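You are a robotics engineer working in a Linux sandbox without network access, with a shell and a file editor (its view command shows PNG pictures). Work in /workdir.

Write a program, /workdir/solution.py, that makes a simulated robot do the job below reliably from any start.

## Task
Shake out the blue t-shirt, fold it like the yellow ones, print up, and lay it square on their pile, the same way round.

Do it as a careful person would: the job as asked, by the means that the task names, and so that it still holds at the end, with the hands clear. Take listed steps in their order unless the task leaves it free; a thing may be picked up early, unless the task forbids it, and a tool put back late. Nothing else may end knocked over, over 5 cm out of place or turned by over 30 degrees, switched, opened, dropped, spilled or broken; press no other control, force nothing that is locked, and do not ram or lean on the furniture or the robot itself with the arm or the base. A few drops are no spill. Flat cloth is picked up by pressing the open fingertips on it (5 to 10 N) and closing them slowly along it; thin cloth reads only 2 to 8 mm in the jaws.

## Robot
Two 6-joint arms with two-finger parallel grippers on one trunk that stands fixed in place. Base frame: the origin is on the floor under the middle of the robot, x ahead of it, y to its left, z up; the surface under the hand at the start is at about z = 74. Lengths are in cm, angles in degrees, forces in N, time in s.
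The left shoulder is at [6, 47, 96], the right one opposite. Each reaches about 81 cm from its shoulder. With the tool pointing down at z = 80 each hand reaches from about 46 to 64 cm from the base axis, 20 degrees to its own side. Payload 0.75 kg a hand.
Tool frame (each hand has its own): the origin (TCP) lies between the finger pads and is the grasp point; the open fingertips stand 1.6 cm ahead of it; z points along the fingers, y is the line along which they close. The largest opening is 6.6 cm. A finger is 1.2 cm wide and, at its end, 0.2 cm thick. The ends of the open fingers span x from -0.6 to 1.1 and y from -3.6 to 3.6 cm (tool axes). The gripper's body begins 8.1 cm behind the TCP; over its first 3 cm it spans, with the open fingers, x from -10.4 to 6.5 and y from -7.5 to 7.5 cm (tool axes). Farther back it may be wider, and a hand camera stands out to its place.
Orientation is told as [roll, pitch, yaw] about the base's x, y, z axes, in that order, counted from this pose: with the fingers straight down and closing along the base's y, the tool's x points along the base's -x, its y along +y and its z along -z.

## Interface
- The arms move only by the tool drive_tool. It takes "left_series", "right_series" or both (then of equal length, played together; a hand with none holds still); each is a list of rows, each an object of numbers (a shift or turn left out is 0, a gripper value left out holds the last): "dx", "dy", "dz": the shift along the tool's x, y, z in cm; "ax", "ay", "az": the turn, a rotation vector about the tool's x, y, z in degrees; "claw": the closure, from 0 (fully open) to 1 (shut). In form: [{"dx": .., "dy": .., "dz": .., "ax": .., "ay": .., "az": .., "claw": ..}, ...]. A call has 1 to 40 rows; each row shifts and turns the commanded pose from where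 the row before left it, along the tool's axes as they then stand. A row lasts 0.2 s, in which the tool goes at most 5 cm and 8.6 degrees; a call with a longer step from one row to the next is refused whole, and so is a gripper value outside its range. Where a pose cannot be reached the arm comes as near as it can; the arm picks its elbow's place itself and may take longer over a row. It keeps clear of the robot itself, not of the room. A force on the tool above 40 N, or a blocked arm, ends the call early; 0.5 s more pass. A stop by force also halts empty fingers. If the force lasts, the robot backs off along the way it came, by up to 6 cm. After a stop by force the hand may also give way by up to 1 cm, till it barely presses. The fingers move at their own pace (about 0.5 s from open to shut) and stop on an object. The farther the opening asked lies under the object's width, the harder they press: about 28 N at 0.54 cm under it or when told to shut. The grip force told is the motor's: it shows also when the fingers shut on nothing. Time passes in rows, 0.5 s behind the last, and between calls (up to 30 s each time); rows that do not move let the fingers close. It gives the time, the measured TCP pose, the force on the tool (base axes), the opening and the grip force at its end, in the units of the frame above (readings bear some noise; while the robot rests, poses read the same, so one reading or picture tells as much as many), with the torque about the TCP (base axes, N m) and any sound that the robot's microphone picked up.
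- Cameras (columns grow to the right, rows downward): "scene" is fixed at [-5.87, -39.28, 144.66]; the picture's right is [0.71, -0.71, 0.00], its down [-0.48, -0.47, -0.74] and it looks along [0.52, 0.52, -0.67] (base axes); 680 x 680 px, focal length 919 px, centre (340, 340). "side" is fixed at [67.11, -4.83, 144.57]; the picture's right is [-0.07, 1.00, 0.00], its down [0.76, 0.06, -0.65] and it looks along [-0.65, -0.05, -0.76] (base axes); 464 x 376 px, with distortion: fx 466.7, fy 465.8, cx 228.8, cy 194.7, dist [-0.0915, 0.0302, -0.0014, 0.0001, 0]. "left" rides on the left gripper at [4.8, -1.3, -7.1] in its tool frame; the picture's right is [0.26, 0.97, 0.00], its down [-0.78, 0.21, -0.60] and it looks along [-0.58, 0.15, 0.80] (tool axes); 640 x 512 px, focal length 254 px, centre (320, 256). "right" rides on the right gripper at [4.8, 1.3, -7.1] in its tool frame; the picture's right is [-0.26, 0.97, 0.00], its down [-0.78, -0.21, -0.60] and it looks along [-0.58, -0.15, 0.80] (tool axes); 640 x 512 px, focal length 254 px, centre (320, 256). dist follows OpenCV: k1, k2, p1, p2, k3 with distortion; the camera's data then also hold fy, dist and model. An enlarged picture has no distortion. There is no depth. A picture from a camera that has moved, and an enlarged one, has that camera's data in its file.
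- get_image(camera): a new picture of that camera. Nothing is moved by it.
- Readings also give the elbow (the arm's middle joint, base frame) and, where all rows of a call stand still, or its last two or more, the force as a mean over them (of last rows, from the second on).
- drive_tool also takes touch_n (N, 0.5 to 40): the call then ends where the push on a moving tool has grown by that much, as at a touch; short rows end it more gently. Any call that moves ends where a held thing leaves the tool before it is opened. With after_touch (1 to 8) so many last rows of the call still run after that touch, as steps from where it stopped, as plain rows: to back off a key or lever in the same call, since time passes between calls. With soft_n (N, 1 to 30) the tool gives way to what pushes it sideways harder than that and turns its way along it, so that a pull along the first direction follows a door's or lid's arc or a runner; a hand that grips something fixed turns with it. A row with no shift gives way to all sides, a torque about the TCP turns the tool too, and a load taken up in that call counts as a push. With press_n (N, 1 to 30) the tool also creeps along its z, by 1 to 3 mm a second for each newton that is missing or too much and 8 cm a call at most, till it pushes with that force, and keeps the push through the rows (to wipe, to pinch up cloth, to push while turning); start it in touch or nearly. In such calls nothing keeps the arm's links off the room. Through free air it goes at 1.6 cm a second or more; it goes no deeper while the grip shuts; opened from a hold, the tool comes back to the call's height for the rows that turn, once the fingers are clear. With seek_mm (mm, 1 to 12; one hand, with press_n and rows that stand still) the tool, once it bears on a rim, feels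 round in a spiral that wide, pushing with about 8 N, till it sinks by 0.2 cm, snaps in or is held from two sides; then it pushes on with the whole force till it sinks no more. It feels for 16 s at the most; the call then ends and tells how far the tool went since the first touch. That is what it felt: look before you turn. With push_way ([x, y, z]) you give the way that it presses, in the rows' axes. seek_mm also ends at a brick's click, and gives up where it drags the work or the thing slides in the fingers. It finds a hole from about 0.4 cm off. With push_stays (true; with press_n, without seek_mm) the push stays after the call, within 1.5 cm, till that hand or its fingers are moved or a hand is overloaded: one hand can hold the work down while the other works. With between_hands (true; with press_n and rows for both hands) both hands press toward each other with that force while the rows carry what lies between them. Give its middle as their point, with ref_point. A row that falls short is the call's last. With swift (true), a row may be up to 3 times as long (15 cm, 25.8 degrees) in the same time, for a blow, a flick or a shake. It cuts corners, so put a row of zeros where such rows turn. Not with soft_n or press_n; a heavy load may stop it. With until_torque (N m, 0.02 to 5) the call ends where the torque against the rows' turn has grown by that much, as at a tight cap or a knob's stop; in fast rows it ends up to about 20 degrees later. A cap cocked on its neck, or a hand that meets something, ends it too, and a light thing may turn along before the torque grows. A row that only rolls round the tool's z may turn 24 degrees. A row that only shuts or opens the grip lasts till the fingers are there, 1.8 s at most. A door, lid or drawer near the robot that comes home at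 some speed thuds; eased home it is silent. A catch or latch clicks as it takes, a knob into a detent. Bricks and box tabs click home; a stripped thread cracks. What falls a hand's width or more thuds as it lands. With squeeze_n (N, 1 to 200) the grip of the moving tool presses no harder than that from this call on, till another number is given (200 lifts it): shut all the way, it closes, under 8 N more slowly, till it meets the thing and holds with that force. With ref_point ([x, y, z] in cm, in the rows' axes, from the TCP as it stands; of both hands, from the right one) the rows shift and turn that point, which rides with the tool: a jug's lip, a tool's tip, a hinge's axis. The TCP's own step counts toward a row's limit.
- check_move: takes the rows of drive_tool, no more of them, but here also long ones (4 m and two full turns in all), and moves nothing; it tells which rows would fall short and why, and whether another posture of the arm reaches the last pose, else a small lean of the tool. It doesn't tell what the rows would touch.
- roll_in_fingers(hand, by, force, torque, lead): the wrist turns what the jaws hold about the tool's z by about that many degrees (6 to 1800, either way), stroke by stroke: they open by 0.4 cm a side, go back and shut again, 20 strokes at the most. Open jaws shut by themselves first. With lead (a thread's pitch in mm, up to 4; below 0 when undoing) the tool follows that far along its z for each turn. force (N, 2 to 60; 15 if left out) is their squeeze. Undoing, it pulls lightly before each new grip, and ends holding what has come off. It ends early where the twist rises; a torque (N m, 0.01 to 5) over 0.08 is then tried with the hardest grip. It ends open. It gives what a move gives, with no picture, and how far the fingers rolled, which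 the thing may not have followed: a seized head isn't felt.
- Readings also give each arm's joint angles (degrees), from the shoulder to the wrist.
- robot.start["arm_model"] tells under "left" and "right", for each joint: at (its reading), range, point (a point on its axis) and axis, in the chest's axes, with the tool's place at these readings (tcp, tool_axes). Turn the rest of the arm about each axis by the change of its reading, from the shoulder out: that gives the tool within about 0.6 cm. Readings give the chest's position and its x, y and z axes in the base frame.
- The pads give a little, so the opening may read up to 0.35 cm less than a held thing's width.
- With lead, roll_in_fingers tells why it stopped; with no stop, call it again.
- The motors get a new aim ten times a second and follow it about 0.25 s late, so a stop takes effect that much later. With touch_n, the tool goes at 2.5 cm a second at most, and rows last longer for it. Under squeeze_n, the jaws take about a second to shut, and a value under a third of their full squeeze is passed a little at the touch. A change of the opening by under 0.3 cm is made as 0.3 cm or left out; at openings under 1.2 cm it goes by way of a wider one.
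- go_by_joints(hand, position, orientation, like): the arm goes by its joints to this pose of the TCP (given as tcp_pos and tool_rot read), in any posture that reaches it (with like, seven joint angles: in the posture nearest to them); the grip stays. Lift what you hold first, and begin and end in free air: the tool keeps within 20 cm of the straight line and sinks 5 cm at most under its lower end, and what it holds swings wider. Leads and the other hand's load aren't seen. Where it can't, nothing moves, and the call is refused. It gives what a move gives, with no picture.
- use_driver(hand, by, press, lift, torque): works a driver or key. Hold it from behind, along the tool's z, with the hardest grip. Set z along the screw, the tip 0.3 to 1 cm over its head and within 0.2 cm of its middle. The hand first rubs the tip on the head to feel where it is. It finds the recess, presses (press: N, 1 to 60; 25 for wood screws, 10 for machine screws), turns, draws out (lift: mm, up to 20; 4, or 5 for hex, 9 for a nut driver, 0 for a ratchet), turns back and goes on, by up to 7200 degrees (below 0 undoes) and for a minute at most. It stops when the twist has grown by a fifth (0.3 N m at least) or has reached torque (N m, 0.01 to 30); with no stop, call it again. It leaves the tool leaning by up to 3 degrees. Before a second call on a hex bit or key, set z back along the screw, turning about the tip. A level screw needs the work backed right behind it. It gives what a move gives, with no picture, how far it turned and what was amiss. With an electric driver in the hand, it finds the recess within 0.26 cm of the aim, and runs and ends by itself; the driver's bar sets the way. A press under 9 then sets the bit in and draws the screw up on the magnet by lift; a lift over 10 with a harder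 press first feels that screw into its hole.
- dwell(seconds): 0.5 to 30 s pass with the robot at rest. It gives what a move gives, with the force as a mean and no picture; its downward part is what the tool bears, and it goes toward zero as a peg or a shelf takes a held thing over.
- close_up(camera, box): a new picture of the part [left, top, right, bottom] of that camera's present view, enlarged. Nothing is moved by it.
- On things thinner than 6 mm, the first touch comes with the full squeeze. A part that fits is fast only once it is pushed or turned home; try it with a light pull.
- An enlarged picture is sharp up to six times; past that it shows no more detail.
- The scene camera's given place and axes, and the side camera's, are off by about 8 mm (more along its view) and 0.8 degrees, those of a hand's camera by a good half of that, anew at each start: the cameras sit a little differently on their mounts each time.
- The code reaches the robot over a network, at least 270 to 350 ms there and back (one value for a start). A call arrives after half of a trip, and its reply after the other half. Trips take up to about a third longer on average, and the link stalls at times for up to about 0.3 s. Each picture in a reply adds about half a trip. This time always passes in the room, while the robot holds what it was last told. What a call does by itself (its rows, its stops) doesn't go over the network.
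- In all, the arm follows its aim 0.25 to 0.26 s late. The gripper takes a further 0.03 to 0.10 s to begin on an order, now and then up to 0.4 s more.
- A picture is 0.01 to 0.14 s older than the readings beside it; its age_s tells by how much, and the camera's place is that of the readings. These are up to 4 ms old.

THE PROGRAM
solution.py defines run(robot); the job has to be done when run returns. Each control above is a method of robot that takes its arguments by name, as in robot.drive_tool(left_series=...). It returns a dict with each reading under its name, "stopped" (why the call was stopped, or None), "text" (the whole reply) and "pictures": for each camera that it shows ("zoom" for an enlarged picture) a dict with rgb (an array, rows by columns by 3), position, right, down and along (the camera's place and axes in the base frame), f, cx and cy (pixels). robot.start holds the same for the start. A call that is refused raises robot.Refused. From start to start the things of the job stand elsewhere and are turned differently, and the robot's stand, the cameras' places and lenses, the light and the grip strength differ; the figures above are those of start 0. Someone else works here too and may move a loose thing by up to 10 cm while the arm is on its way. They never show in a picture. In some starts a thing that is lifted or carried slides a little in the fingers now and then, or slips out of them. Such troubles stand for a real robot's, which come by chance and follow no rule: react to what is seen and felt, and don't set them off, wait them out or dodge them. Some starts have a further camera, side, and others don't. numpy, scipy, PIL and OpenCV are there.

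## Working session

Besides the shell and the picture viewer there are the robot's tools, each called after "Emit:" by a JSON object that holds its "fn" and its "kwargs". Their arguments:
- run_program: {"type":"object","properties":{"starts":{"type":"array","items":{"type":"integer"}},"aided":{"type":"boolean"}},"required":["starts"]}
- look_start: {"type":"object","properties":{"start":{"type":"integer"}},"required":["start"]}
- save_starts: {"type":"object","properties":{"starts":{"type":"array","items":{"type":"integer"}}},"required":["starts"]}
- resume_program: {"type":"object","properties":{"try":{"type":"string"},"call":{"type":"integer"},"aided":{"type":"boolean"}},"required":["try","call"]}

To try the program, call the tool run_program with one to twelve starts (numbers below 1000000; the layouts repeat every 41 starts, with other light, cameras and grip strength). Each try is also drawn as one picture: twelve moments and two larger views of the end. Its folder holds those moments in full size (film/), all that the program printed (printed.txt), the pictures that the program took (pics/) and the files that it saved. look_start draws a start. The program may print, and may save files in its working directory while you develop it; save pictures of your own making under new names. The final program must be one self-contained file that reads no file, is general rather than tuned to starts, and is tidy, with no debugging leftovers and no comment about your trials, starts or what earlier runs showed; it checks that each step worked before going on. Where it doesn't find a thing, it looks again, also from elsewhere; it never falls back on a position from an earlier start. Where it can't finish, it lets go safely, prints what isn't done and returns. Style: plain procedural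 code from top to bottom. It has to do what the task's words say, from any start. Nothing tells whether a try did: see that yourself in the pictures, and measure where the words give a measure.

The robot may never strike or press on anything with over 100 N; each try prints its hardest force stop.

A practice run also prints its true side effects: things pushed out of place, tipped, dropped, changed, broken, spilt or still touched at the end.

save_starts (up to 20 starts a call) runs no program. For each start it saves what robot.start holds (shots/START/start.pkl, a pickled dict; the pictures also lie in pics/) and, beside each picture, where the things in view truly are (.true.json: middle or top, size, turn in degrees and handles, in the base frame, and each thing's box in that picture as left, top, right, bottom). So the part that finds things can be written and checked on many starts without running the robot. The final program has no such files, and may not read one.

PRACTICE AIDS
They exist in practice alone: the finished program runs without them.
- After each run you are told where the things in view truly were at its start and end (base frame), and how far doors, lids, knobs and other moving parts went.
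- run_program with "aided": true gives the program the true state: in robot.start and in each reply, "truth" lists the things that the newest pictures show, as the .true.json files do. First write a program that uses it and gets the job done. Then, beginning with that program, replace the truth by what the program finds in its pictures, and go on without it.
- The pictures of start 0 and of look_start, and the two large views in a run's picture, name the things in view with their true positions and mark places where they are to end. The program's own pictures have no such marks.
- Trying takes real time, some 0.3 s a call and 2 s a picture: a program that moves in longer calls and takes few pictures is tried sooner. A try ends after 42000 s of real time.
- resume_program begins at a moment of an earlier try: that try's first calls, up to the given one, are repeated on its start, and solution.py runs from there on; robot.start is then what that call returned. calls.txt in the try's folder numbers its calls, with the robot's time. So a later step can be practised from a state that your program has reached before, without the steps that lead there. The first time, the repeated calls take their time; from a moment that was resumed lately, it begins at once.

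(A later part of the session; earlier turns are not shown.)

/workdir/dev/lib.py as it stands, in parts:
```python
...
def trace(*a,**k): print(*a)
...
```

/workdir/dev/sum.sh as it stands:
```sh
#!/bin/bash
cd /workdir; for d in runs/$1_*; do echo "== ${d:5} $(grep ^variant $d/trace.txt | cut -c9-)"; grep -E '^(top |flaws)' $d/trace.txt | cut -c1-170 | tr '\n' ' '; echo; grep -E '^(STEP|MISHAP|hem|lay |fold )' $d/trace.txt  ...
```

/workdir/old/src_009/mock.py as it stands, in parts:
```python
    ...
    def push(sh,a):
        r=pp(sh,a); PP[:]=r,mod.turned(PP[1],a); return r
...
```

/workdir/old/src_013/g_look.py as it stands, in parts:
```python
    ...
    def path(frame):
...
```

```bash
cd /workdir; bash dev/sum.sh 019; cat dev/t22.py; grep -E "^(pile|push|reach|lay |MISHAP|STEP lay|top)" runs/019_start116/trace.txt | cut -c1-150
```

```text
== 019_start110 {'tuck': (30.0, 0.0)}
top [-10.97 -10.9   11.31   9.37] -0.50 21.77 20.00 0.94 [-5.99 -0.2 ] 1.15 2.78 flaws [] 
| h110 C h110 | h18 | F | F | LAY 
== 019_start112 {'tuck': (42.0, 22.0)}
top [-11.84 -11.25  11.72   9.98] -6.50 22.46 19.40 0.97 [-5.58  0.19] 1.41 2.97 flaws [] 
| h111 C h111 | h15 | F | F | LAY 
== 019_start114 {'tuck': (30.0, 0.0)}
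top [-11.77 -12.34  12.    10.49] -1.50 22.83 22.37 0.92 [-6.65  1.03] 2.57 2.35 flaws ['its size differs', "its edges are off the pile's", 'it is not square'] 
| h110 C h110 | h13 | F | F | LAY 
== 019_start115 {'tuck': (42.0, 22.0)}
top [-11.6  -10.87  10.81   9.66] -2.00 21.83 20.16 0.94 [-5.86 -0.1 ] 1.37 2.23 flaws [] 
| h109 C h109 | h16 | F | F | LAY 
== 019_start116 {'tuck': (30.0, 0.0)}
top [-11.19  -9.6   11.13  10.  ] 3.00 21.27 19.61 0.91 [-5.98 -1.42] 0.40 4.11 flaws ['it is creased'] 
| h111 C h111 | h14 | F | F | LAY 
== 019_start117 {'tuck': (42.0, 22.0)}
top [-11.3  -10.08  10.56  10.22] -1.00 21.37 20.00 0.93 [-5.97  0.05] 1.30 2.20 flaws [] 
| h110 C h110 | h14 | F | F | LAY 
== 019_start118 {'tuck': (30.0, 0.0)}
top [-11.31 -11.23  11.99   9.61] -3.00 22.92 20.44 0.95 [-5.45  0.57] 1.75 1.94 flaws [] 
| h107 C h107 | h15 | F | F | LAY 
== 019_start119 {'tuck': (42.0, 22.0)}
top [-12.04 -10.78  11.66  10.24] -6.00 22.56 19.69 0.95 [-6.41  0.57] 1.36 2.86 flaws [] 
| h110 C h110 | h14 | F | F | LAY 
== 019_start120 {'tuck': (30.0, 0.0)}
top [-11.1  -10.11  11.54   9.26] -2.50 22.22 19.03 0.95 [-6.33 -0.2 ] 0.57 5.47 flaws ['it is creased'] 
| h107 C h107 | h14 | F | F | LAY 
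== 019_start121 {'tuck': (42.0, 22.0)}
top [-11.45 -10.87  10.87   9.75] -7.50 21.68 18.86 0.93 [-5.96  0.6 ] 1.46 2.95 flaws [] 
| h111 C h111 | h18 | F | F | LAY 
== 019_start123 {'tuck': (30.0, 0.0)}
top [-10.76  -9.66  11.22  10.09] 1.50 21.32 19.58 0.94 [-6.03 -0.68] 1.06 1.92 flaws [] 
| h104 C h104 | h12 | F | F | LAY 
== 019_start124 {'tuck': (42.0, 22.0)}
top [-11.41 -11.84  11.58   9.98] -2.00 22.28 21.48 0.93 [-6.16  0.03] 1.88 2.27 flaws [] 
| h107 C h107 | h14 | F | F | LAY 
# final packages: ortho view + oblique view
from lib import *
import big
ims=[];lab=[]
for a in sys.argv[1:]:
    r,s=a.split('_'); d=f'/workdir/runs/{r}_start{s}/'; txt=open(d+'trace.txt').read()
    if '\ntop ' not in txt: continue
    os.environ['NV']='2'; G=big.groups(f'{r}_start{s}')
    t=txt[:(txt.index if os.environ.get('FIRST') else txt.rindex)('\ntop ')]; n=int(re.findall(r'#(\d+)',t)[-1])
    P=[l for l in t.split('\n') if l.startswith('pile')][-1]; c=np.array(P.split('[')[1].split(']')[0].split(),float)
    ims.append(big.hi(G[n][:1],(c[0]-15,c[0]+15,c[1]-15,c[1]+15),11,z=79.2)); lab.append(s)
    f=sorted(glob.glob(d+'i*_top_s*.jpg'))[0 if os.environ.get('FIRST') else -1]; im=cv2.imread(f)[...,::-1]; r_,g,b=np.moveaxis(im.astype(int),2,0); m=largest((b-r_>25)&(cv2.dilate(((r_>120)&(g>0.72*r_)&(b<0.45*g)).astype(np.uint8),np.ones((61,61)))>0))
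    y,x=[int(v.mean()) for v in np.nonzero(m)] if m.any() else (200,200); h=75 if im.shape[0]<500 else 110
    im=cv2.copyMakeBorder(im,h,h,h,h,0)[y:y+2*h,x:x+2*h]; ims.append(cv2.resize(im,(330,330),interpolation=cv2.INTER_CUBIC)); lab.append('')
grid(ims,6,'/workdir/v/a.jpg',labels=lab)
pile [45.97 35.68] 26.64 4.00 22.13 18.91 -31.80
STEP lay_on_pile
STEP lay_on_pile
STEP lay_on_pile
STEP lay_on_pile
STEP lay_on_pile
pile [45.9  35.98] 24.76 22.23 18.80
push [40.06 21.86] -4.00 to [42.6  22.33] -4.00 [ 0.14 -0.31 -0.94]
pile [43.55 22.67] -1.11 22.38 18.56
push [40.06 21.86] -4.00 to [40.06 21.86] -4.00 [ 0.  0. -1.]
pile [39.8 21.8] 0.03 22.30 18.70
reach (array([ 1.  , -0.03]), np.float64(22.129885311936622)) 12.34 9.61
lay 21.13 22.13 -1.33 [array([31.4, 27.4, 79.8]), array([30.9, 16.5, 81.1])]
top [-11.19  -9.6   11.13  10.  ] 3.00 21.27 19.61 0.91 [-5.98 -1.42] 0.40 4.11
top_side
push [45.9  35.98] 24.76 to [42.56 35.24] 24.76 [-0.    0.34 -0.94]
pile [39.46 34.74] 31.76 21.50 19.54
push [45.9  35.98] 24.76 to [42.68 26.37] 28.26 [ 0.18 -0.29 -0.94]
pile [42.68 27.14] 32.26 21.32 19.44
push [45.9  35.98] 24.76 to [47.38 33.26] 24.76 [ 0.29  0.18 -0.94]
pile [48.2  30.84] 27.26 21.31 19.63
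push [45.9  35.98] 24.76 to [48.4  26.51] 26.01 [ 0.16 -0.3  -0.94]
pile [48.96 28.26] 29.01 21.30 19.56
push [45.9  35.98] 24.76 to [49.49 28.91] 24.76 [ 0.3   0.17 -0.94]
pile [50.07 28.66] 30.76 21.34 19.55
```

```bash
cd /workdir/dev; FIRST=1 python3 t22.py 019_110 019_114 019_116 019_118 019_120 019_123 019_112 019_115 019_117 019_119 019_121 019_124; ls -la ../v/a.jpg
```

```text
-rw-r--r-- 1 agent agent 656523 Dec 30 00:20 ../v/a.jpg
```

View /workdir/v/a.jpg

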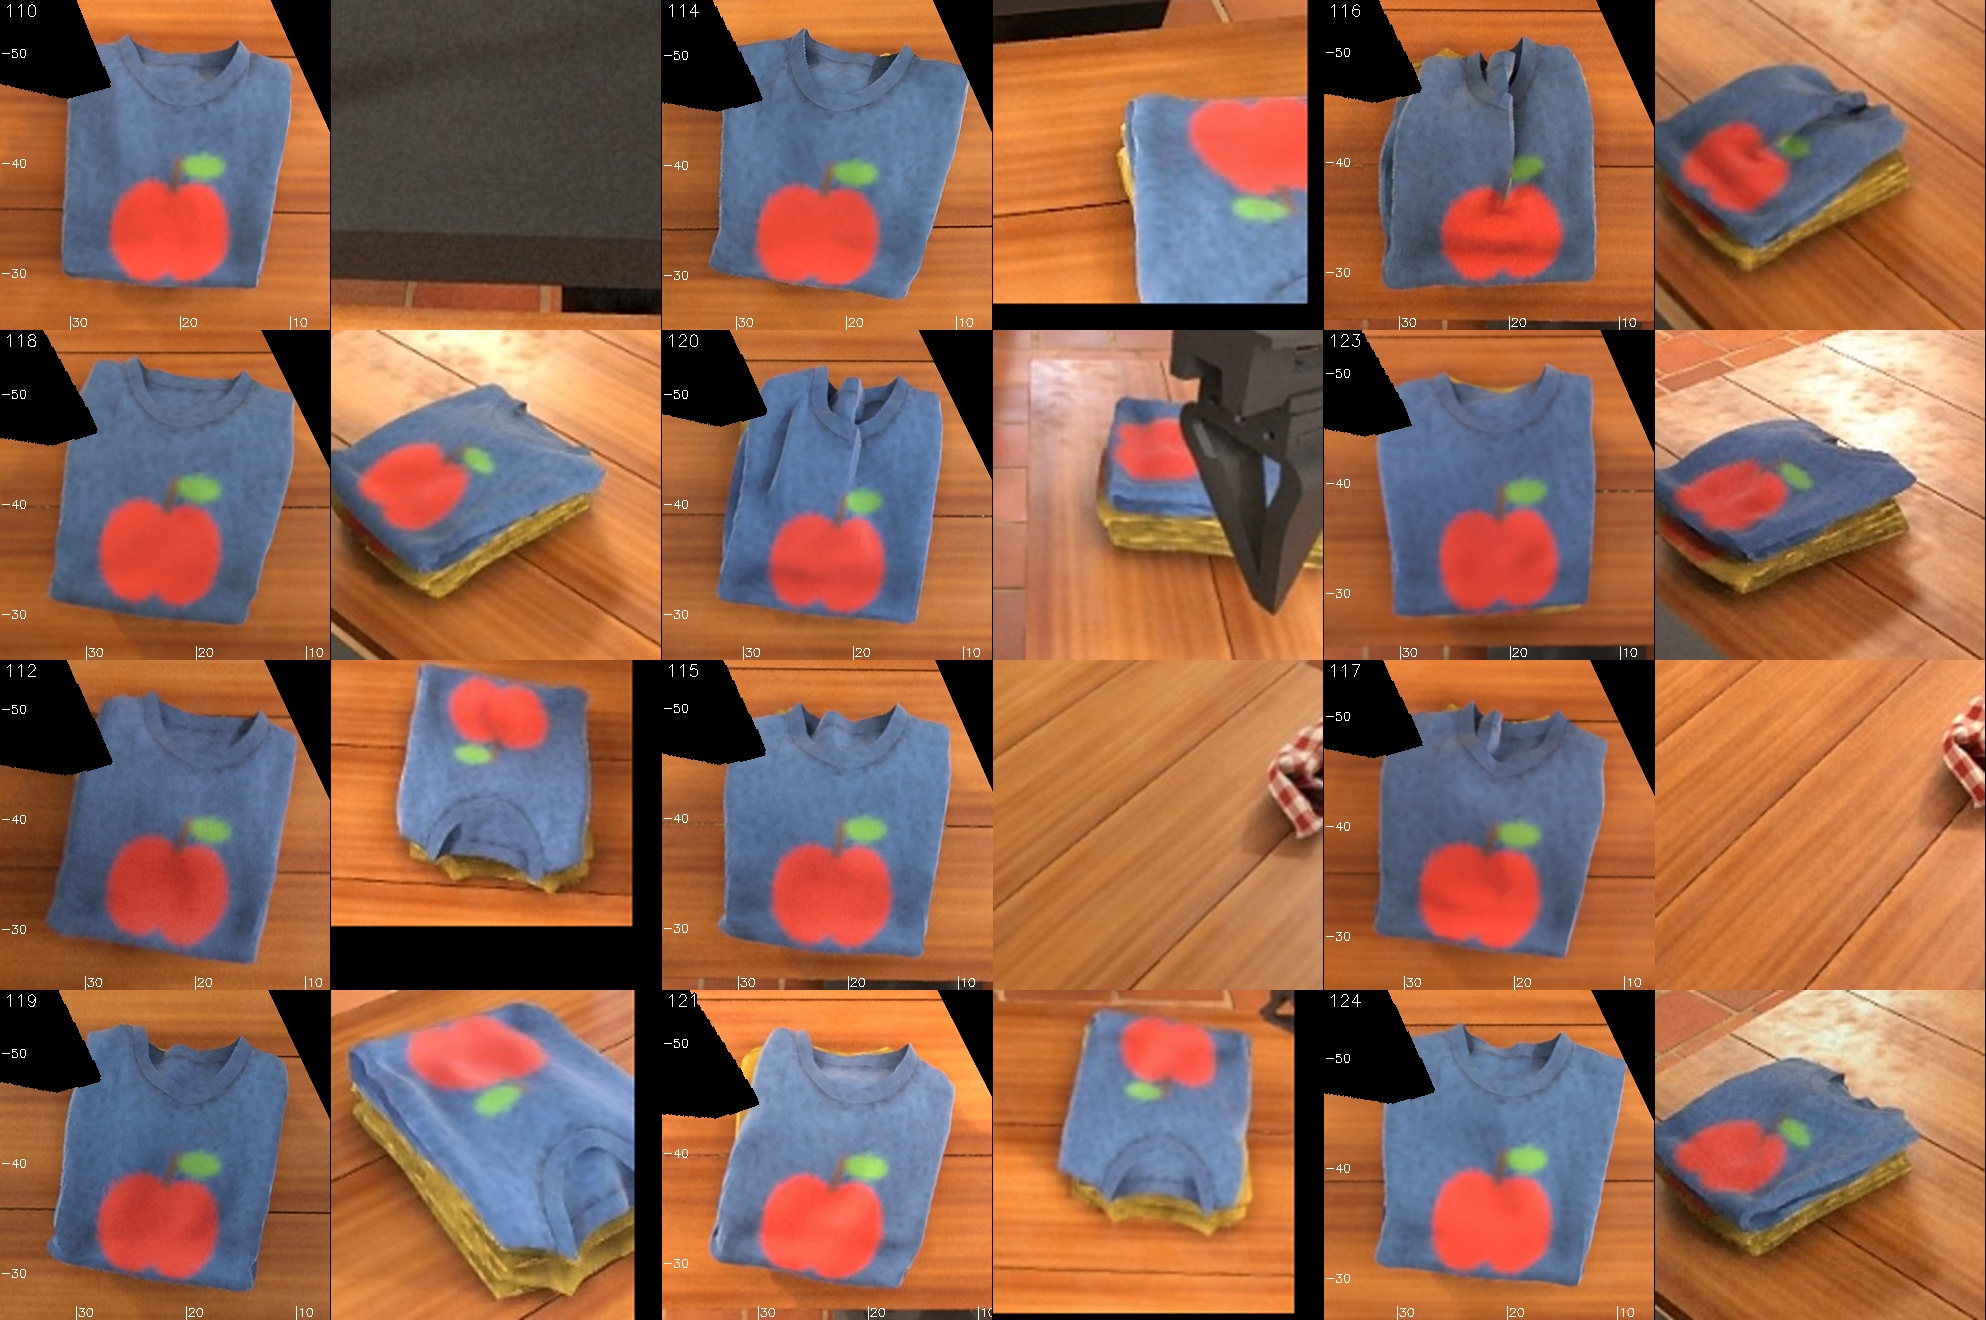

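```bash
cd /workdir; grep -E '^top |"free"' runs/018_start36/trace.txt | cut -c1-420; grep -lE '^top ' runs/00[3-8]_*/trace.txt; cat dev/t29.py; for b in 014 015 016 017; do bash dev/sum.sh $b | grep -E "^(==|top)" | cut -c1-100 | paste - - ; done
```

```text
cyc {"name": "last", "phase": "free", "own": [[49.1, 21.2, 78.6], [47.7, 16.5, 79.6], [45.9, 18.3, 80.5], [46.0, 19.8, 78.6]], "corners": [[31.1, 28.9, 79.5], [28.4, 12.9, 79.2], [47.6, 9.1, 78.7], [50.3, 28.3, 78.6]], "neck": [50.5, 17.5, 78.3], "top": 82.5, "open": 0.27, "middle": [40.40218687894398, 19.564963644123512], "up": [0.9931314305433395, -0.11700410961560252], "w": [6.6, 6.58], "tips": [[33.48222192271476
top [-10.96 -10.02  11.67  10.04] -0.50 22.04 19.65 0.92 [-6.59 -0.21] 1.50 2.30
# growth per side against grip width at the cross-fold pinch
import subprocess,sys,re,glob,os,numpy as np
runs=[os.path.basename(d).replace('start','') for b in sys.argv[1:] for d in sorted(glob.glob(f'/workdir/runs/{b}_*'))]
out=subprocess.run(['python3','t21.py']+runs,capture_output=True,text=True); L=out.stdout.strip().split('\n'); print(out.stderr[-300:])
R=[]
for i in range(0,len(L),3):
    a=L[i].split()[0]; r,s=a.split('_'); t=open(f'/workdir/runs/{r}_start{s}/trace.txt').read(); pre,post=t.split('\nlay ')[:2]
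    w=[float(x) for x in re.findall(r' w (\S+)',pre)[-2:]]; w2=[float(x) for x in re.findall(r' w (\S+)',post)[:2]]
    F=re.findall(r'F \[(.*?)\]',pre)[-2:]; pin=[l for l in pre.split('\n') if l.startswith('pinch')][-1]; p=[float(x) for x in re.findall(r'-?\d+\.?\d*',pin)]
    row=''
    for k in (0,1):
        v=[float(x) for x in re.findall(r'-?\d+\.\d',L[i+1+k])]; st,pk=np.array(v[:5]),np.array(v[5:11])
        R.append([k,w[k],w2[k],st[2:].mean(),pk[:2].mean()-st[2],pk.max()-st[2:].mean(),pk.max(),float(F[k].replace(',',' ').split()[2]),p[4*k+3]])
        row+='  | w %.2f %.2f strip %.1f fold %+.1f collar %+.1f = %.1f Fz %5.1f lean %2.0f'%tuple(R[-1][1:])
    print('%-8s'%a,row)
R=np.array(R); np.save('/tmp/t29.npy',R); np.set_printoptions(precision=2,suppress=True); print(np.corrcoef(R.T)[[4,5,6]])
== 014_start101 {'taut': 0.7, 'cap': -0.7}	== 014_start61 {'taut': 0.3, 'cap': 1.0}
== 014_start62 {'taut': 0.7, 'cap': 1.0}	top [-0.15 -0.23] 2.00 22.17 19.87 0.94 [-5.88 -0.75] 
== 014_start64 {'taut': 0.3, 'cap': -0.7}	top [-0.23 -0.28] 3.50 22.10 20.48 0.94 [-5.75 -0.8 ] 
== 014_start65 {'taut': 0.7, 'cap': -0.7}	top [-0.28 -0.45] 0.50 23.05 19.61 0.93 [-5.64  0.31] 
== 014_start67 {'taut': 0.3, 'cap': 1.0}	top [-0.32 -0.14] 2.00 22.20 19.95 0.93 [-5.81  0.35] 
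== 014_start69 {'taut': 0.7, 'cap': 1.0}	top [-0.31 -0.61] 2.50 21.97 21.64 0.92 [-5.89 -0.68] 
== 014_start70 {'taut': 0.3, 'cap': -0.7}	== 014_start71 {'taut': 0.7, 'cap': -0.7}
top [-0.36 -0.55] 3.00 22.30 20.68 0.92 [-5.93  0.45] 	== 014_start72 {'taut': 0.3, 'cap': 1.0}
== 014_start85 {'taut': 0.7, 'cap': 1.0}	top [-0.04 -0.04] 0.50 22.96 19.81 0.94 [-5.44  0.11] 
== 014_start96 {'taut': 0.3, 'cap': -0.7}	
== 015_start102 {'n': 0, 'taut': 1.0, 'cap': 3.0}	top [-11.27 -10.05  12.65  10.81] 0.50 23.19 20.66 0.93 [-7.   -0.47] 1.07 2.95 flaws [] 
== 015_start111 {'n': 0, 'taut': 0.7, 'cap': 1.0}	top [-11.02 -10.99  11.32   9.84] -0.50 21.80 20.52 0.91 [-6.09 -0.14] 1.88 2.61 flaws [] 
== 015_start113 {'n': 0, 'taut': 0.7, 'cap': 3.0}	top [-11.03  -9.45  11.37  10.16] 3.50 21.59 19.46 0.93 [-6.01 -0.91] 1.53 2.25 flaws [] 
== 015_start137 {'n': 0, 'taut': 1.0, 'cap': 1.0}	top [-11.06  -9.34  11.43   9.54] 1.00 21.77 18.70 0.93 [-5.94  0.13] 1.62 4.78 flaws ['it is crease
== 015_start142 {'n': 0, 'taut': 1.0, 'cap': 3.0}	top [-11.03 -10.24  11.53   9.58] -1.00 22.10 19.50 0.91 [-5.93 -0.52] 1.65 2.35 flaws [] 
== 015_start73 {'n': 0, 'taut': 0.7, 'cap': 1.0}	top [-11.96 -10.16  12.11  11.71] -1.50 23.39 21.55 0.91 [-6.19  0.4 ] 1.90 1.98 flaws [] 
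== 015_start74 {'n': 0, 'taut': 0.7, 'cap': 3.0}	top [-11.   -10.62  11.95   9.39] -4.00 22.29 19.66 0.92 [-6.24  0.29] 1.65 3.04 flaws [] 
== 015_start75 {'n': 0, 'taut': 1.0, 'cap': 1.0}	top [-10.99 -11.16  11.32  10.38] 1.50 21.61 21.28 0.89 [-5.98 -0.32] 2.05 2.04 flaws [] 
== 015_start76 {'n': 0, 'taut': 1.0, 'cap': 3.0}	top [-11.33 -11.29  11.82   9.25] -3.00 22.77 20.11 0.92 [-5.67 -0.55] 1.85 2.42 flaws [] 
== 015_start78 {'n': 0, 'taut': 0.7, 'cap': 1.0}	top [-11.57 -10.64  11.4    9.66] -3.00 22.42 19.91 0.95 [-5.39  0.48] 1.10 3.94 flaws [] 
== 015_start79 {'n': 0, 'taut': 0.7, 'cap': 3.0}	top [-10.91  -8.99  11.83  10.29] 1.50 22.32 18.91 0.91 [-5.8   0.12] 1.66 2.26 flaws [] 
== 015_start80 {'n': 0, 'taut': 1.0, 'cap': 1.0}	top [-11.   -10.55  11.57   8.79] -1.50 22.08 19.02 0.94 [-6.29 -0.03] 1.24 1.90 flaws [] 
== 016_start82 {'n': 0, 'lift': 13.5}	top [-10.69  -8.32  11.64  11.12] 3.00 22.03 19.24 0.92 [-5.29 -0.54] 2.15 2.71 flaws [] 
== 016_start83 {'n': 0, 'lift': 12.3}	top [-11.2  -10.86  11.67  10.34] 0.00 22.18 20.68 0.92 [-5.93  0.03] 1.41 2.35 flaws [] 
== 016_start84 {'n': 0, 'lift': 13.5}	top [-11.39 -11.76  11.97   9.6 ] -5.00 22.28 20.58 0.92 [-5.84  0.14] 2.48 2.67 flaws [] 
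== 016_start86 {'n': 0, 'lift': 12.3}	top [-11.19 -11.2   11.8    9.05] 1.50 22.52 19.87 0.93 [-6.11 -0.19] 1.43 3.28 flaws [] 
== 016_start87 {'n': 0, 'lift': 13.5}	top [-11.13 -10.5   11.18  10.97] 4.50 21.70 21.09 0.90 [-6.11 -0.16] 1.91 1.99 flaws [] 
== 016_start88 {'n': 0, 'lift': 12.3}	top [-10.9   -9.66  11.58  10.53] 1.00 21.76 19.86 0.92 [-6.18  0.24] 1.62 2.40 flaws [] 
== 016_start89 {'n': 0, 'lift': 13.5}	top [-10.5  -10.1   11.38   9.94] -1.00 21.29 19.75 0.93 [-6.    0.01] 1.04 2.44 flaws [] 
== 016_start90 {'n': 0, 'lift': 12.3}	top [-11.07 -10.28  11.88   9.66] 1.00 22.38 19.69 0.93 [-6.29  0.8 ] 1.16 2.04 flaws [] 
== 016_start91 {'n': 0, 'lift': 13.5}	== 016_start92 {'n': 0, 'lift': 12.3}
top [-11.26  -9.75  11.85  10.39] 1.50 22.57 19.78 0.92 [-7.11  0.14] 1.12 2.63 flaws [] 	== 016_start93 {'n': 0, 'lift': 13.5}
top [-11.18 -11.24  11.32   9.32] -2.50 21.88 20.20 0.92 [-5.91 -0.2 ] 1.93 2.16 flaws [] 	== 016_start94 {'n': 0, 'lift': 12.3}
top [-11.06 -11.16  11.65   9.21] -5.00 22.26 19.56 0.93 [-5.81 -0.4 ] 2.04 2.48 flaws [] 	
== 017_start100 {'n': 0, 'at': 0}	top [-11.13 -10.3   12.19  10.96] 2.50 22.90 20.94 0.92 [-5.45 -0.5 ] 1.90 2.42 
== 017_start103 {'n': 0, 'at': 2}	top [-10.94 -12.71  11.62   9.37] -4.00 22.11 21.38 0.91 [-6.26  0.74] 3.06 2.22 
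== 017_start104 {'n': 0, 'at': 0}	top [-10.98 -10.97  11.32  10.43] 1.00 21.74 21.07 0.92 [-6.26 -0.71] 1.26 2.61 
== 017_start105 {'n': 0, 'at': 1}	top [-10.96 -10.28  12.08  11.19] 1.00 22.54 21.02 0.91 [-5.4   0.18] 2.29 2.67 
== 017_start106 {'n': 0, 'at': 0}	top [-10.92 -11.45  12.58  11.39] -4.00 22.95 21.99 0.91 [-4.91 -0.87] 2.10 4.96 
== 017_start107 {'n': 0, 'at': 1}	top [-10.76  -9.14  11.83   9.76] -2.00 21.83 18.82 0.92 [-6.28 -0.37] 1.24 2.09 
== 017_start108 {'n': 0, 'at': 0}	top [-10.79 -11.77  12.04   9.87] -2.50 22.50 21.15 0.92 [-5.91  0.44] 2.18 3.15 
== 017_start109 {'n': 0, 'at': 2}	== 017_start95 {'n': 0, 'at': 0}
top [-10.59  -9.97  12.2   11.29] 1.50 22.30 20.90 0.93 [-5.72 -0.48] 1.91 2.46 	== 017_start97 {'n': 0, 'at': 1}
top [-10.53  -9.93  12.35  10.66] 5.00 22.30 20.30 0.90 [-5.3  -0.51] 2.25 2.53 	== 017_start98 {'n': 0, 'at': 0}
top [-11.   -10.7   11.67   9.76] 0.00 22.18 20.11 0.93 [-6.35 -0.01] 1.22 2.58 	== 017_start99 {'n': 0, 'at': 1}
top [-12.34 -10.56  12.26  11.48] 1.50 23.98 21.48 0.93 [-5.05  0.66] 1.83 2.50 	
```

```bash
cd /workdir/dev; cat > t48.py <<'E'
# planned against actual pushes
import glob,re,numpy as np,os,pickle
np.set_printoptions(precision=2,suppress=True,linewidth=200)
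num=lambda s:[float(x) for x in re.findall(r'-?\d+\.?\d*',s)]
R=[]
for d in sorted(glob.glob('/workdir/runs/01[2-9]_*')+glob.glob('/workdir/runs/02*')):
    L=[l for l in open(d+'/trace.txt') if re.match('pile|push|top |lay ',l)]; load=0; seq=''
    for i,l in enumerate(L):
        if l.startswith('top '): load=1
        if l.startswith('pile'): cur=num(l)[:3]
        if l.startswith('push') and i+1<len(L) and L[i+1].startswith('pile'):
            p=num(l); a=num(L[i+1])[:3]; side=round(((np.degrees(np.arctan2(p[4]-cur[1],p[3]-cur[0]))-(cur[2]+p[5])/2))/90)%4*90
            ang=np.radians(side+(cur[2]+p[5])/2); w=np.array([np.cos(ang),np.sin(ang)]); n=np.array([-w[1],w[0]])
            sp=np.array(p[3:5])-cur[:2]; sa=np.array(a[:2])-cur[:2]
            R.append([load,side,sp@w,sp@n,p[5]-cur[2],sa@w,sa@n,a[2]-cur[2],np.degrees(np.arcsin(np.hypot(p[6],p[7])))])
            if load: seq+=' %d:(%.1f %.1f %.0f)'%(side,a[0]-p[0],a[1]-p[1],a[2]-p[2]); home=p[:3]
    if seq and os.environ.get('V'): print(os.path.basename(d),home,seq)
R=np.array(R); np.save('/tmp/push.npy',R)
for load in (0,1):
  for side in (0,90,180,270):
    A=R[(R[:,0]==load)&(R[:,1]==side)]
    if len(A)<4: print(load,side,len(A),A[:,2:]); continue
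    X=np.c_[A[:,2:5],np.ones(len(A))]; B=np.linalg.lstsq(X,A[:,5:8],rcond=None)[0]
    print('load',load,'side',side,'n',len(A),'plan mean',A[:,2:5].mean(0),'err mean',(A[:,5:8]-A[:,2:5]).mean(0),'sd',(A[:,5:8]-A[:,2:5]).std(0),'res',(X@B-A[:,5:8]).std(0)); print('   ',*B.T)
E
V=1 python3 t48.py
```

```text
012_start43 [0.77, -2.34, 11.41]  270:(38.5 24.2 -2)
012_start45 [1.4, 6.48, -22.22]  180:(38.8 22.6 7)
012_start51 [2.14, 4.89, -2.85]  180:(37.3 21.5 4)
012_start54 [3.64, 10.08, 1.94]  180:(39.9 22.5 12)
012_start63 [4.83, 9.85, 1.48]  180:(40.1 22.8 -0)
012_start66 [2.02, -14.66, 4.08]  180:(40.3 21.9 -10) 270:(43.3 34.2 1)
012_start68 [0.76, -0.85, -7.97]  180:(37.4 21.3 11) 270:(39.3 28.8 17)
013_start42 [0.93, -6.06, -7.57]  180:(39.6 21.5 3) 270:(43.3 30.9 0)
013_start46 [4.42, 8.93, -3.82]  180:(41.0 23.0 1)
013_start47 [2.9, -5.78, -0.93]  180:(39.1 24.3 -4) 270:(40.0 30.9 5)
013_start48 [5.17, 12.32, -7.25]  180:(39.3 22.9 7)
013_start49 [0.9, 8.98, 6.04]  180:(39.5 22.0 2)
013_start50 [3.92, 10.05, -10.08]  180:(39.3 23.2 4)
013_start53 [2.08, -8.32, -7.92]  180:(38.5 21.2 2) 270:(41.1 31.2 -2)
013_start55 [3.26, -1.96, -1.5]  180:(38.7 22.4 5) 90:(40.7 30.6 29) 270:(39.4 33.6 27)
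013_start56 [1.3, 1.65, -3.0]  180:(39.4 23.2 5) 270:(39.8 32.0 11) 270:(41.6 22.8 3) 180:(42.1 20.7 3)
013_start57 [-0.13, -9.7, 26.76]  180:(39.8 21.8 -2) 270:(42.1 32.5 -5)
013_start60 [0.81, 2.18, -6.5]  180:(40.5 23.9 10) 270:(41.4 31.2 29) 90:(42.6 29.4 22)
014_start62 [40.88, 30.62, 10.3]  90:(-0.4 0.4 4)
014_start64 [44.98, 37.78, 1.15]  90:(-1.8 0.1 4)
014_start65 [40.93, 32.8, -1.63]  90:(-0.2 -0.1 0)
014_start67 [41.11, 17.18, 0.28]  270:(-0.0 -0.4 -2)
014_start69 [42.09, 32.41, -14.47]  90:(-0.6 -0.2 4)
014_start71 [41.77, 30.99, -7.62]  90:(-0.8 -0.0 5)
014_start85 [46.2, 21.78, 20.85]  90:(-4.2 9.1 -12) 270:(-0.8 -0.1 -2)
015_start102 [45.78, 35.54, 21.26]  90:(-0.8 0.1 -0) 0:(1.1 -3.9 -14) 90:(0.1 0.4 -3)
015_start111 [45.51, 37.82, 9.5]  90:(-0.3 -0.3 -0) 90:(-2.3 0.3 -0)
015_start113 [46.29, 30.73, 14.95]  90:(-0.9 0.7 3) 270:(-3.9 -6.6 -2) 90:(-4.6 -0.0 5) 270:(-2.4 -5.6 2) 90:(-2.9 0.0 6) 0:(0.5 1.0 4)
015_start137 [45.82, 33.45, 23.42]  90:(-0.9 0.1 0) 270:(1.1 -0.3 -2) 90:(-3.5 -1.1 6) 270:(-1.5 -5.9 3) 90:(-2.4 -0.7 4)
015_start142 [46.27, 30.97, 12.4]  90:(-0.8 0.5 2) 270:(-3.0 -6.5 -7) 90:(-2.0 1.0 -1)
015_start73 [38.57, 31.58, 11.23]  90:(-0.7 0.3 1) 180:(-0.9 0.8 -9)
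015_start74 [46.99, 34.7, -26.38]  90:(-0.6 -0.2 4) 90:(-3.3 0.0 15) 270:(-4.5 -4.4 6) 90:(-0.4 0.6 -0)
015_start75 [46.05, 35.95, 25.4]  90:(-1.0 0.4 3) 90:(-5.3 -0.3 -5) 270:(-2.8 -7.4 -2) 90:(-3.8 -0.8 1) 0:(0.2 1.4 -1)
015_start76 [41.13, 26.48, -4.47]  90:(-0.8 0.3 2) 270:(-1.3 -0.5 -2)
015_start78 [43.0, 31.2, -2.71]  90:(-0.8 -0.1 3)
015_start79 [45.18, 28.3, 2.48]  90:(-0.5 -0.3 2) 270:(-2.5 -1.1 5) 0:(0.8 -0.2 4)
015_start80 [45.69, 25.72, 14.04]  90:(-0.4 0.0 2) 270:(-2.3 -1.6 -3) 0:(0.7 -0.7 -3)
016_start82 [45.3, 36.23, 13.79]  90:(-0.7 0.2 3) 90:(-3.0 0.5 3) 270:(-2.5 -1.1 1) 0:(0.3 -0.5 -1)
016_start83 [45.3, 25.2, -9.11]  90:(-0.4 -0.0 1) 270:(-3.1 -0.8 -1) 90:(-1.8 4.6 1) 270:(-2.1 -1.0 9) 0:(0.1 -0.6 2)
016_start84 [41.22, 21.79, 10.18]  90:(-0.4 0.1 2) 270:(0.4 0.6 -1)
016_start86 [40.96, 29.61, -24.07]  90:(-0.9 0.2 3) 270:(0.1 -0.3 15)
016_start87 [46.71, 32.73, -9.34]  90:(-0.7 0.3 2) 270:(-4.5 -8.9 -3) 90:(-1.0 0.6 1)
016_start88 [44.92, 24.84, 1.41]  90:(-0.5 0.5 2) 270:(-0.8 -0.6 -3)
016_start89 [46.21, 35.86, -8.65]  90:(-0.2 -0.4 2) 90:(-1.7 -0.3 1)
016_start90 [43.0, 31.48, -4.97]  90:(-0.7 0.1 1)
016_start92 [42.07, 32.35, -11.02]  90:(-0.1 0.7 6)
016_start93 [46.39, 30.27, 5.77]  90:(-1.0 0.6 4) 270:(-4.4 -6.2 -2) 90:(-3.3 0.5 -1) 0:(0.1 1.0 2)
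016_start94 [45.26, 22.35, -9.39]  90:(-0.8 0.4 2) 270:(-3.1 -0.5 -1) 90:(-1.9 5.2 1) 270:(-2.4 -0.1 4)
017_start100 [45.07, 38.47, 4.75]  90:(-1.2 0.3 2)
017_start103 [40.89, 30.44, 10.93]  90:(0.3 -0.7 -2)
017_start104 [45.18, 33.0, -1.65]  90:(-1.3 0.1 3)
017_start105 [45.02, 37.47, 1.09]  90:(-0.6 0.4 3)
017_start106 [40.87, 32.78, -1.81]  90:(0.4 0.7 -2)
017_start107 [46.27, 19.14, 7.07]  90:(-2.9 9.2 -7) 270:(-1.5 0.7 -5)
017_start108 [41.09, 17.06, 1.97]  270:(0.6 -0.6 -4)
017_start95 [45.57, 32.0, 4.77]  90:(-2.7 0.8 4) 0:(1.7 0.9 4)
017_start97 [45.41, 21.46, -5.07]  90:(-2.2 7.6 4) 270:(-1.8 -0.3 1)
017_start99 [45.34, 30.04, 15.44]  90:(-5.4 0.6 1) 270:(-2.9 -6.0 -1) 90:(-2.8 -0.2 2) 90:(-2.8 4.8 3) 270:(-0.8 -0.3 -2)
019_start110 [42.05, 32.68, -14.73]  90:(-0.3 -0.1 2)
019_start112 [41.56, 31.07, -7.16]  90:(-0.9 -0.5 -4)
019_start114 [39.33, 31.36, 11.4]  90:(0.1 -0.4 0)
019_start115 [46.93, 34.88, -26.42]  90:(-1.4 -0.1 0)
019_start116 [45.9, 35.98, 24.76]  90:(-6.4 -1.2 7) 270:(-3.2 -8.8 7) 0:(2.3 -5.1 2) 270:(3.1 -7.7 4) 0:(4.2 -7.3 6)
019_start117 [41.14, 26.38, -3.68]  90:(-0.8 0.3 0)
019_start118 [46.22, 24.77, 34.53]  90:(-4.2 5.3 -23) 270:(-0.7 -1.1 -4)
019_start119 [41.97, 33.77, -4.28]  90:(-0.8 -0.1 -3)
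019_start120 [45.1, 28.51, 2.93]  90:(-2.4 0.2 -1)
019_start121 [45.93, 25.75, 14.93]  90:(-5.0 5.8 -12) 270:(-2.4 -1.8 2) 0:(0.8 -1.2 -4)
019_start123 [45.31, 36.43, 14.0]  90:(-4.4 0.3 4) 270:(-2.4 -4.9 3) 90:(-2.4 0.2 2)
019_start124 [45.49, 25.23, -8.67]  90:(-2.5 0.1 -1)
load 0 side 0 n 4 plan mean [ 3.59 -0.1   6.86] err mean [ 0.51  0.08 -2.56] sd [0.2  0.67 2.82] res [0. 0. 0.]
    [ 0.21 -0.08  0.02  3.2 ] [-0.69  0.4   0.02  2.36] [  5.31  -0.1    0.31 -16.92]
load 0 side 90 n 49 plan mean [8.53 1.22 0.2 ] err mean [-1.09 -1.73 -3.33] sd [ 8.85  8.63 23.38] res [1.81 1.38 5.28]
    [ 0.44 -0.19 -0.14  3.98] [-0.25  0.22 -0.08  1.41] [-1.21 -1.15  0.71  8.45]
load 0 side 180 n 37 plan mean [16.2  -2.07 23.17] err mean [-15.64   0.9  -25.24] sd [23.74 10.53 47.4 ] res [1.86 1.2  4.12]
    [-0.16  0.1  -0.02  3.74] [ 0.05 -0.04 -0.09  0.1 ] [-0.49  0.62  0.24  1.62]
load 0 side 270 n 105 plan mean [ 22.01  -6.05 -21.51] err mean [-11.71   5.71  17.4 ] sd [23.09 12.02 38.51] res [3.48 1.74 7.19]
    [-0.07 -0.03 -0.03 11.02] [ 0.2   0.16  0.01 -3.39] [  0.9    0.72   0.37 -11.62]
load 1 side 0 n 12 plan mean [ 3.12  0.5  -1.85] err mean [ 0.51 -0.37  0.77] sd [0.5  1.1  3.56] res [0.38 0.27 2.18]
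    [ 0.98 -0.25  0.02  0.76] [ 0.05  0.11 -0.01 -0.11] [-0.16 -0.57  0.56  0.74]
load 1 side 90 n 72 plan mean [10.29 -0.74  5.54] err mean [-1.5  -0.55 -0.98] sd [10.47  8.24 15.58] res [1.37 0.8  2.62]
    [ 0.66 -0.79 -0.06  1.7 ] [-0.15  0.21 -0.02  0.54] [-0.28 -1.4   0.9   1.36]
load 1 side 180 n 19 plan mean [ 53.9  -23.9   85.93] err mean [-59.74  19.33 -79.76] sd [15.83 10.41 19.98] res [2.38 1.08 6.48]
    [-0.   -0.07 -0.17  6.81] [-0.12 -0.17 -0.03  0.38] [ 1.44  0.57 -0.81 11.46]
load 1 side 270 n 43 plan mean [ 14.49   2.13 -21.65] err mean [-8.69 -0.86 23.35] sd [16.12  4.11 40.58] res [1.73 1.1  6.25]
    [ 0.22 -0.12  0.1   5.11] [ 0.17 -0.13  0.01 -0.61] [ 0.87  0.99  0.36 -5.26]
```

```bash
cd /workdir; for r in 014_start85 015_start113 016_start83 017_start99 018_start3; do echo $r; grep -E "^(pile|push|top |lay )" runs/$r/trace.txt | cut -c1-110; done
```

```text
014_start85
pile [46.19 21.79] 20.96 4.00 22.29 18.54 -41.60
pile [46.2  21.78] 20.85 22.16 18.71
push [43.   33.73] 0.00 to [43.   33.73] 0.00 [-0.05  0.13 -0.99]
pile [43.19 34.41] 0.96 22.22 18.58
pile [43.17 34.32] 1.81 22.23 18.51
push [40.35 22.87] -4.00 to [40.35 22.87] -4.00 [ 0.01 -0.34 -0.94]
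pile [40.59 22.98] -5.80 22.14 18.62
lay 21.29 21.79 -6.54 [array([32. , 29.2, 79.8]), array([31. , 18.6, 81.1])]
top [-0.04 -0.04] 0.50 22.96 19.81 0.94 [-5.44  0.11]
push [46.2  21.78] 20.85 to [43.39 30.28] 7.53 [ 0.03  0.34 -0.94]
pile [42.03 30.9 ] 8.53 23.01 19.79
push [46.2  21.78] 20.85 to [46.2  21.78] 20.85 [ 0.05 -0.34 -0.94]
pile [45.45 21.7 ] 19.35 23.00 19.68
015_start113
pile [46.21 30.53] 14.53 4.00 22.00 18.77 -31.60
pile [46.29 30.73] 14.95 22.16 18.62
push [40.   22.19] -4.00 to [43.54 22.53] -4.00 [ 0.09 -0.33 -0.94]
pile [44.49 22.28] -1.31 22.48 18.54
push [40.   22.19] -4.00 to [40.   22.19] -4.00 [ 0.  0. -1.]
pile [39.65 21.95] 0.94 22.36 18.52
lay 21.00 21.50 0.56 [array([31.2, 27.3, 79.8]), array([30.9, 16.7, 81.1])]
top [-11.03  -9.45  11.37  10.16] 3.50 21.59 19.46 0.93 [-6.01 -0.91] 1.53 2.25
pile [39.62 21.95] 1.19 22.28 18.50
push [42.25 30.71] 0.00 to [42.25 30.71] -0.00 [-0.01  0.34 -0.94]
pile [41.33 31.43] 2.52 22.16 18.38
push [46.29 30.73] 14.95 to [43.81 24.97] 8.73 [ 0.02 -0.34 -0.94]
pile [42.36 24.13] 13.35 22.42 18.47
push [46.29 30.73] 14.95 to [43.38 29.99] 14.95 [-0.08  0.33 -0.94]
pile [41.67 30.72] 20.34 22.31 18.48
push [46.29 30.73] 14.95 to [43.98 24.71] 17.65 [ 0.12 -0.32 -0.94]
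pile [43.93 25.14] 16.73 22.24 18.42
push [46.29 30.73] 14.95 to [44.66 30.27] 14.95 [-0.1   0.33 -0.94]
pile [43.39 30.76] 21.23 22.26 18.47
push [46.29 30.73] 14.95 to [46.29 30.73] 14.95 [ 0.32  0.12 -0.94]
pile [46.76 31.71] 18.53 22.06 18.51
016_start83
pile [45.23 25.08] -9.03 4.00 22.11 18.81 -41.20
pile [45.3 25.2] -9.11 22.16 18.61
push [43.22 32.14] -9.11 to [43.47 32.1 ] -9.11 [ 0.05  0.34 -0.94]
pile [44.99 32.49] -6.35 22.17 18.54
pile [45.09 32.55] -6.72 22.10 18.47
push [40.06 20.41] -4.00 to [40.06 20.41] -4.00 [-0.04 -0.34 -0.94]
pile [40.94 20.7 ] -4.77 22.36 18.52
lay 21.11 23.11 -5.53 [array([33. , 27. , 79.8]), array([31.6, 16.2, 81.1])]
top [-11.2  -10.86  11.67  10.34] 0.00 22.18 20.68 0.92 [-5.93  0.03] 1.41 2.35
pile [40.86 20.68] -4.73 22.32 18.54
push [43.   31.39] -4.73 to [43.   31.39] -4.73 [ 0.03  0.34 -0.94]
pile [42.56 31.38] -3.91 22.30 18.42
push [45.3 25.2] -9.11 to [44.48 25.29] -9.11 [-0.02 -0.34 -0.94]
pile [42.21 24.45] -9.87 22.41 18.47
push [45.3 25.2] -9.11 to [43.76 29.45] -9.49 [ 0.06  0.34 -0.94]
pile [43.55 29.84] -8.27 22.37 18.57
push [45.3 25.2] -9.11 to [44.8  25.28] -9.11 [-0.05 -0.34 -0.94]
pile [43.2 24.2] -0.09 22.30 18.30
push [45.3 25.2] -9.11 to [45.28 24.95] -8.56 [ 0.24 -0.   -0.97]
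pile [45.36 24.65] -6.97 22.19 18.45
017_start99
pile [45.42 29.88] 15.50 3.50 22.37 19.02 -31.20
pile [45.34 30.04] 15.44 22.58 19.07
push [43.84 35.04] 2.44 to [43.84 35.04] 2.44 [-0.09  0.33 -0.94]
pile [44.59 35.65] 0.66 22.64 18.82
pile [44.49 35.69] 0.27 22.53 18.88
push [40.19 23.91] -4.00 to [40.19 23.91] -4.00 [ 0.   -0.34 -0.94]
pile [41.48 24.47] -2.45 22.68 18.83
push [40.19 23.91] -4.00 to [40.19 23.98] -4.00 [-0.24  0.01 -0.97]
pile [40.07 24.35] -4.92 22.72 18.82
lay 21.37 19.87 -12.92 [array([32.1, 30.7, 79.3]), array([30.6, 19.9, 80.6])]
top [-12.34 -10.56  12.26  11.48] 1.50 23.98 21.48 0.93 [-5.05  0.66] 1.83 2.50
push [45.34 30.04] 15.44 to [41.99 29.77] 13.99 [ 0.03  0.34 -0.94]
pile [39.95 30.68] 16.49 24.09 21.38
push [45.34 30.04] 15.44 to [42.65 23.68] 15.97 [ 0.1  -0.33 -0.94]
pile [42.4  24.03] 13.97 23.98 21.01
push [45.34 30.04] 15.44 to [43.3 29.5] 15.44 [-0.08  0.33 -0.94]
pile [42.58 29.81] 17.44 24.10 21.01
push [45.34 30.04] 15.44 to [43.17 34.57] 16.44 [-0.1   0.33 -0.94]
pile [42.56 34.81] 17.94 24.08 21.05
push [45.34 30.04] 15.44 to [45.34 30.04] 15.44 [ 0.11 -0.33 -0.94]
pile [44.55 29.77] 13.94 24.10 20.93
018_start3
pile [46.22 21.89] 20.68 4.00 22.23 18.62 -41.60
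pile [46.14 21.96] 21.28 22.16 18.39
push [43.   33.81] 0.00 to [43.   33.81] 0.00 [-0.05  0.13 -0.99]
pile [43.   34.59] 0.26 22.33 18.33
pile [43.  34.5] -0.00 22.30 18.50
push [40.12 20.51] -4.00 to [40.12 20.51] -4.00 [-0.   -0.34 -0.94]
pile [40.56 20.59] -5.51 22.38 18.51
lay 21.23 23.23 -3.77
```

```bash
cd /workdir/dev; sed -i 's/01\[2-9\]_/01[4-9]_/' t48.py; python3 t48.py; python3 - <<'E'
import numpy as np
np.set_printoptions(precision=1,suppress=True,linewidth=200)
R=np.load('/tmp/push.npy')
for side in (90,270):
    A=R[(R[:,1]==side)&(R[:,2]>4)]
    sk=np.degrees(np.arctan2(A[:,3],A[:,2])); ska=np.degrees(np.arctan2(A[:,6],A[:,5]))
    print('side',side)
    for lo,hi in((-30,-20),(-20,-10),(-10,0),(0,10),(10,20),(20,30)):
        for load in (0,1):
            m=(sk>lo)&(sk<=hi)&(A[:,0]==load)
            if m.sum(): print('  load',load,'n',m.sum(),'skew %.0f -> %.0f +-%.0f'%(sk[m].mean(),ska[m].mean(),ska[m].std()),'len %.1f -> %.1f'%(A[m,2].mean(),A[m,5].mean()),'turn %.0f err %.1f +-%.1f'%(A[m,4].mean(),(A[m,7]-A[m,4]).mean(),(A[m,7]-A[m,4]).std()))
E
```

```text
load 0 side 0 n 4 plan mean [ 3.59 -0.1   6.86] err mean [ 0.51  0.08 -2.56] sd [0.2  0.67 2.82] res [0. 0. 0.]
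    [ 0.21 -0.08  0.02  3.2 ] [-0.69  0.4   0.02  2.36] [  5.31  -0.1    0.31 -16.92]
load 0 side 90 n 47 plan mean [ 6.83 -0.07 -3.62] err mean [0.7  0.04 1.46] sd [0.44 0.72 2.68] res [0.43 0.45 2.08]
    [ 1.01 -0.    0.01  0.67] [ 0.05  0.77  0.04 -0.14] [ 0.34  0.51  1.22 -0.02]
load 0 side 180 n 25 plan mean [ 2.78  0.41 -1.71] err mean [0.68 0.   2.02] sd [0.6  0.34 2.3 ] res [0.54 0.14 1.26]
    [0.84 0.12 0.03 1.13] [ 0.19  0.44  0.   -0.29] [ 0.9  -1.83  0.65 -0.32]
load 0 side 270 n 83 plan mean [10.88 -2.58 -5.52] err mean [-0.01  0.68 -0.21] sd [0.49 1.09 1.95] res [0.42 0.58 1.52]
    [ 0.95  0.04 -0.02  0.54] [-0.03  0.56  0.01 -0.07] [-0.28 -0.54  0.97  1.32]
load 1 side 0 n 12 plan mean [ 3.12  0.5  -1.85] err mean [ 0.51 -0.37  0.77] sd [0.5  1.1  3.56] res [0.38 0.27 2.18]
    [ 0.98 -0.25  0.02  0.76] [ 0.05  0.11 -0.01 -0.11] [-0.16 -0.57  0.56  0.74]
load 1 side 90 n 70 plan mean [ 8.75 -2.11  3.13] err mean [0.26 0.84 1.63] sd [0.47 0.64 2.24] res [0.4  0.37 2.09]
    [ 0.93 -0.09  0.01  0.62] [-0.02  0.68  0.02  0.25] [ 0.06 -0.5   0.99  0.05]
1 180 1 [[ 3.77  0.3  12.66  4.69 -0.48  6.84 13.94]]
load 1 side 270 n 32 plan mean [6.24 1.12 1.85] err mean [ 0.31 -0.79 -0.16] sd [0.65 1.05 3.18] res [0.47 0.41 3.  ]
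    [0.92 0.27 0.02 0.48] [ 0.01  0.36  0.   -0.13] [-0.42 -0.25  0.99  2.76]
side 90
  load 0 n 5 skew -24 -> -13 +-5 len 6.2 -> 7.0 turn 6 err 1.0 +-3.3
  load 1 n 26 skew -24 -> -13 +-4 len 7.1 -> 7.6 turn 7 err 2.0 +-2.5
  load 0 n 7 skew -14 -> -8 +-3 len 7.3 -> 8.1 turn -4 err 1.8 +-2.4
  load 1 n 17 skew -15 -> -11 +-2 len 10.5 -> 10.9 turn 0 err 1.9 +-1.3
  load 0 n 11 skew -6 -> -4 +-4 len 7.7 -> 8.1 turn -5 err 1.0 +-3.3
  load 1 n 24 skew -5 -> -2 +-2 len 9.7 -> 9.7 turn 1 err 1.3 +-2.3
  load 0 n 9 skew 7 -> 3 +-4 len 7.3 -> 8.0 turn -10 err 0.5 +-1.9
  load 1 n 2 skew 2 -> 0 +-1 len 6.9 -> 6.9 turn 15 err -1.2 +-1.2
  load 0 n 6 skew 15 -> 13 +-3 len 7.3 -> 8.3 turn -3 err 3.3 +-1.1
  load 0 n 6 skew 23 -> 14 +-5 len 6.4 -> 7.0 turn -1 err 3.3 +-0.8
side 270
  load 0 n 23 skew -23 -> -17 +-2 len 11.4 -> 11.6 turn -17 err 1.9 +-1.7
  load 0 n 28 skew -15 -> -11 +-3 len 12.5 -> 12.3 turn -2 err -0.9 +-1.4
  load 1 n 1 skew -12 -> -10 +-0 len 9.5 -> 8.9 turn 13 err -1.1 +-0.0
  load 0 n 18 skew -5 -> -4 +-3 len 10.7 -> 10.6 turn -3 err -1.2 +-0.9
  load 1 n 6 skew -5 -> -2 +-4 len 7.0 -> 7.1 turn 1 err -0.6 +-2.4
  load 0 n 5 skew 4 -> 1 +-2 len 10.4 -> 10.2 turn -3 err -1.5 +-1.1
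  load 1 n 4 skew 5 -> 4 +-1 len 7.5 -> 7.1 turn 2 err -1.0 +-0.9
  load 0 n 5 skew 17 -> 3 +-3 len 6.6 -> 7.3 turn 4 err -1.4 +-1.9
  load 1 n 8 skew 16 -> 5 +-3 len 6.8 -> 7.1 turn 4 err -0.8 +-2.6
  load 0 n 1 skew 24 -> -6 +-0 len 4.8 -> 6.2 turn 14 err -0.0 +-0.0
  load 1 n 9 skew 24 -> 6 +-4 len 6.0 -> 6.9 turn 1 err -0.1 +-4.5
```

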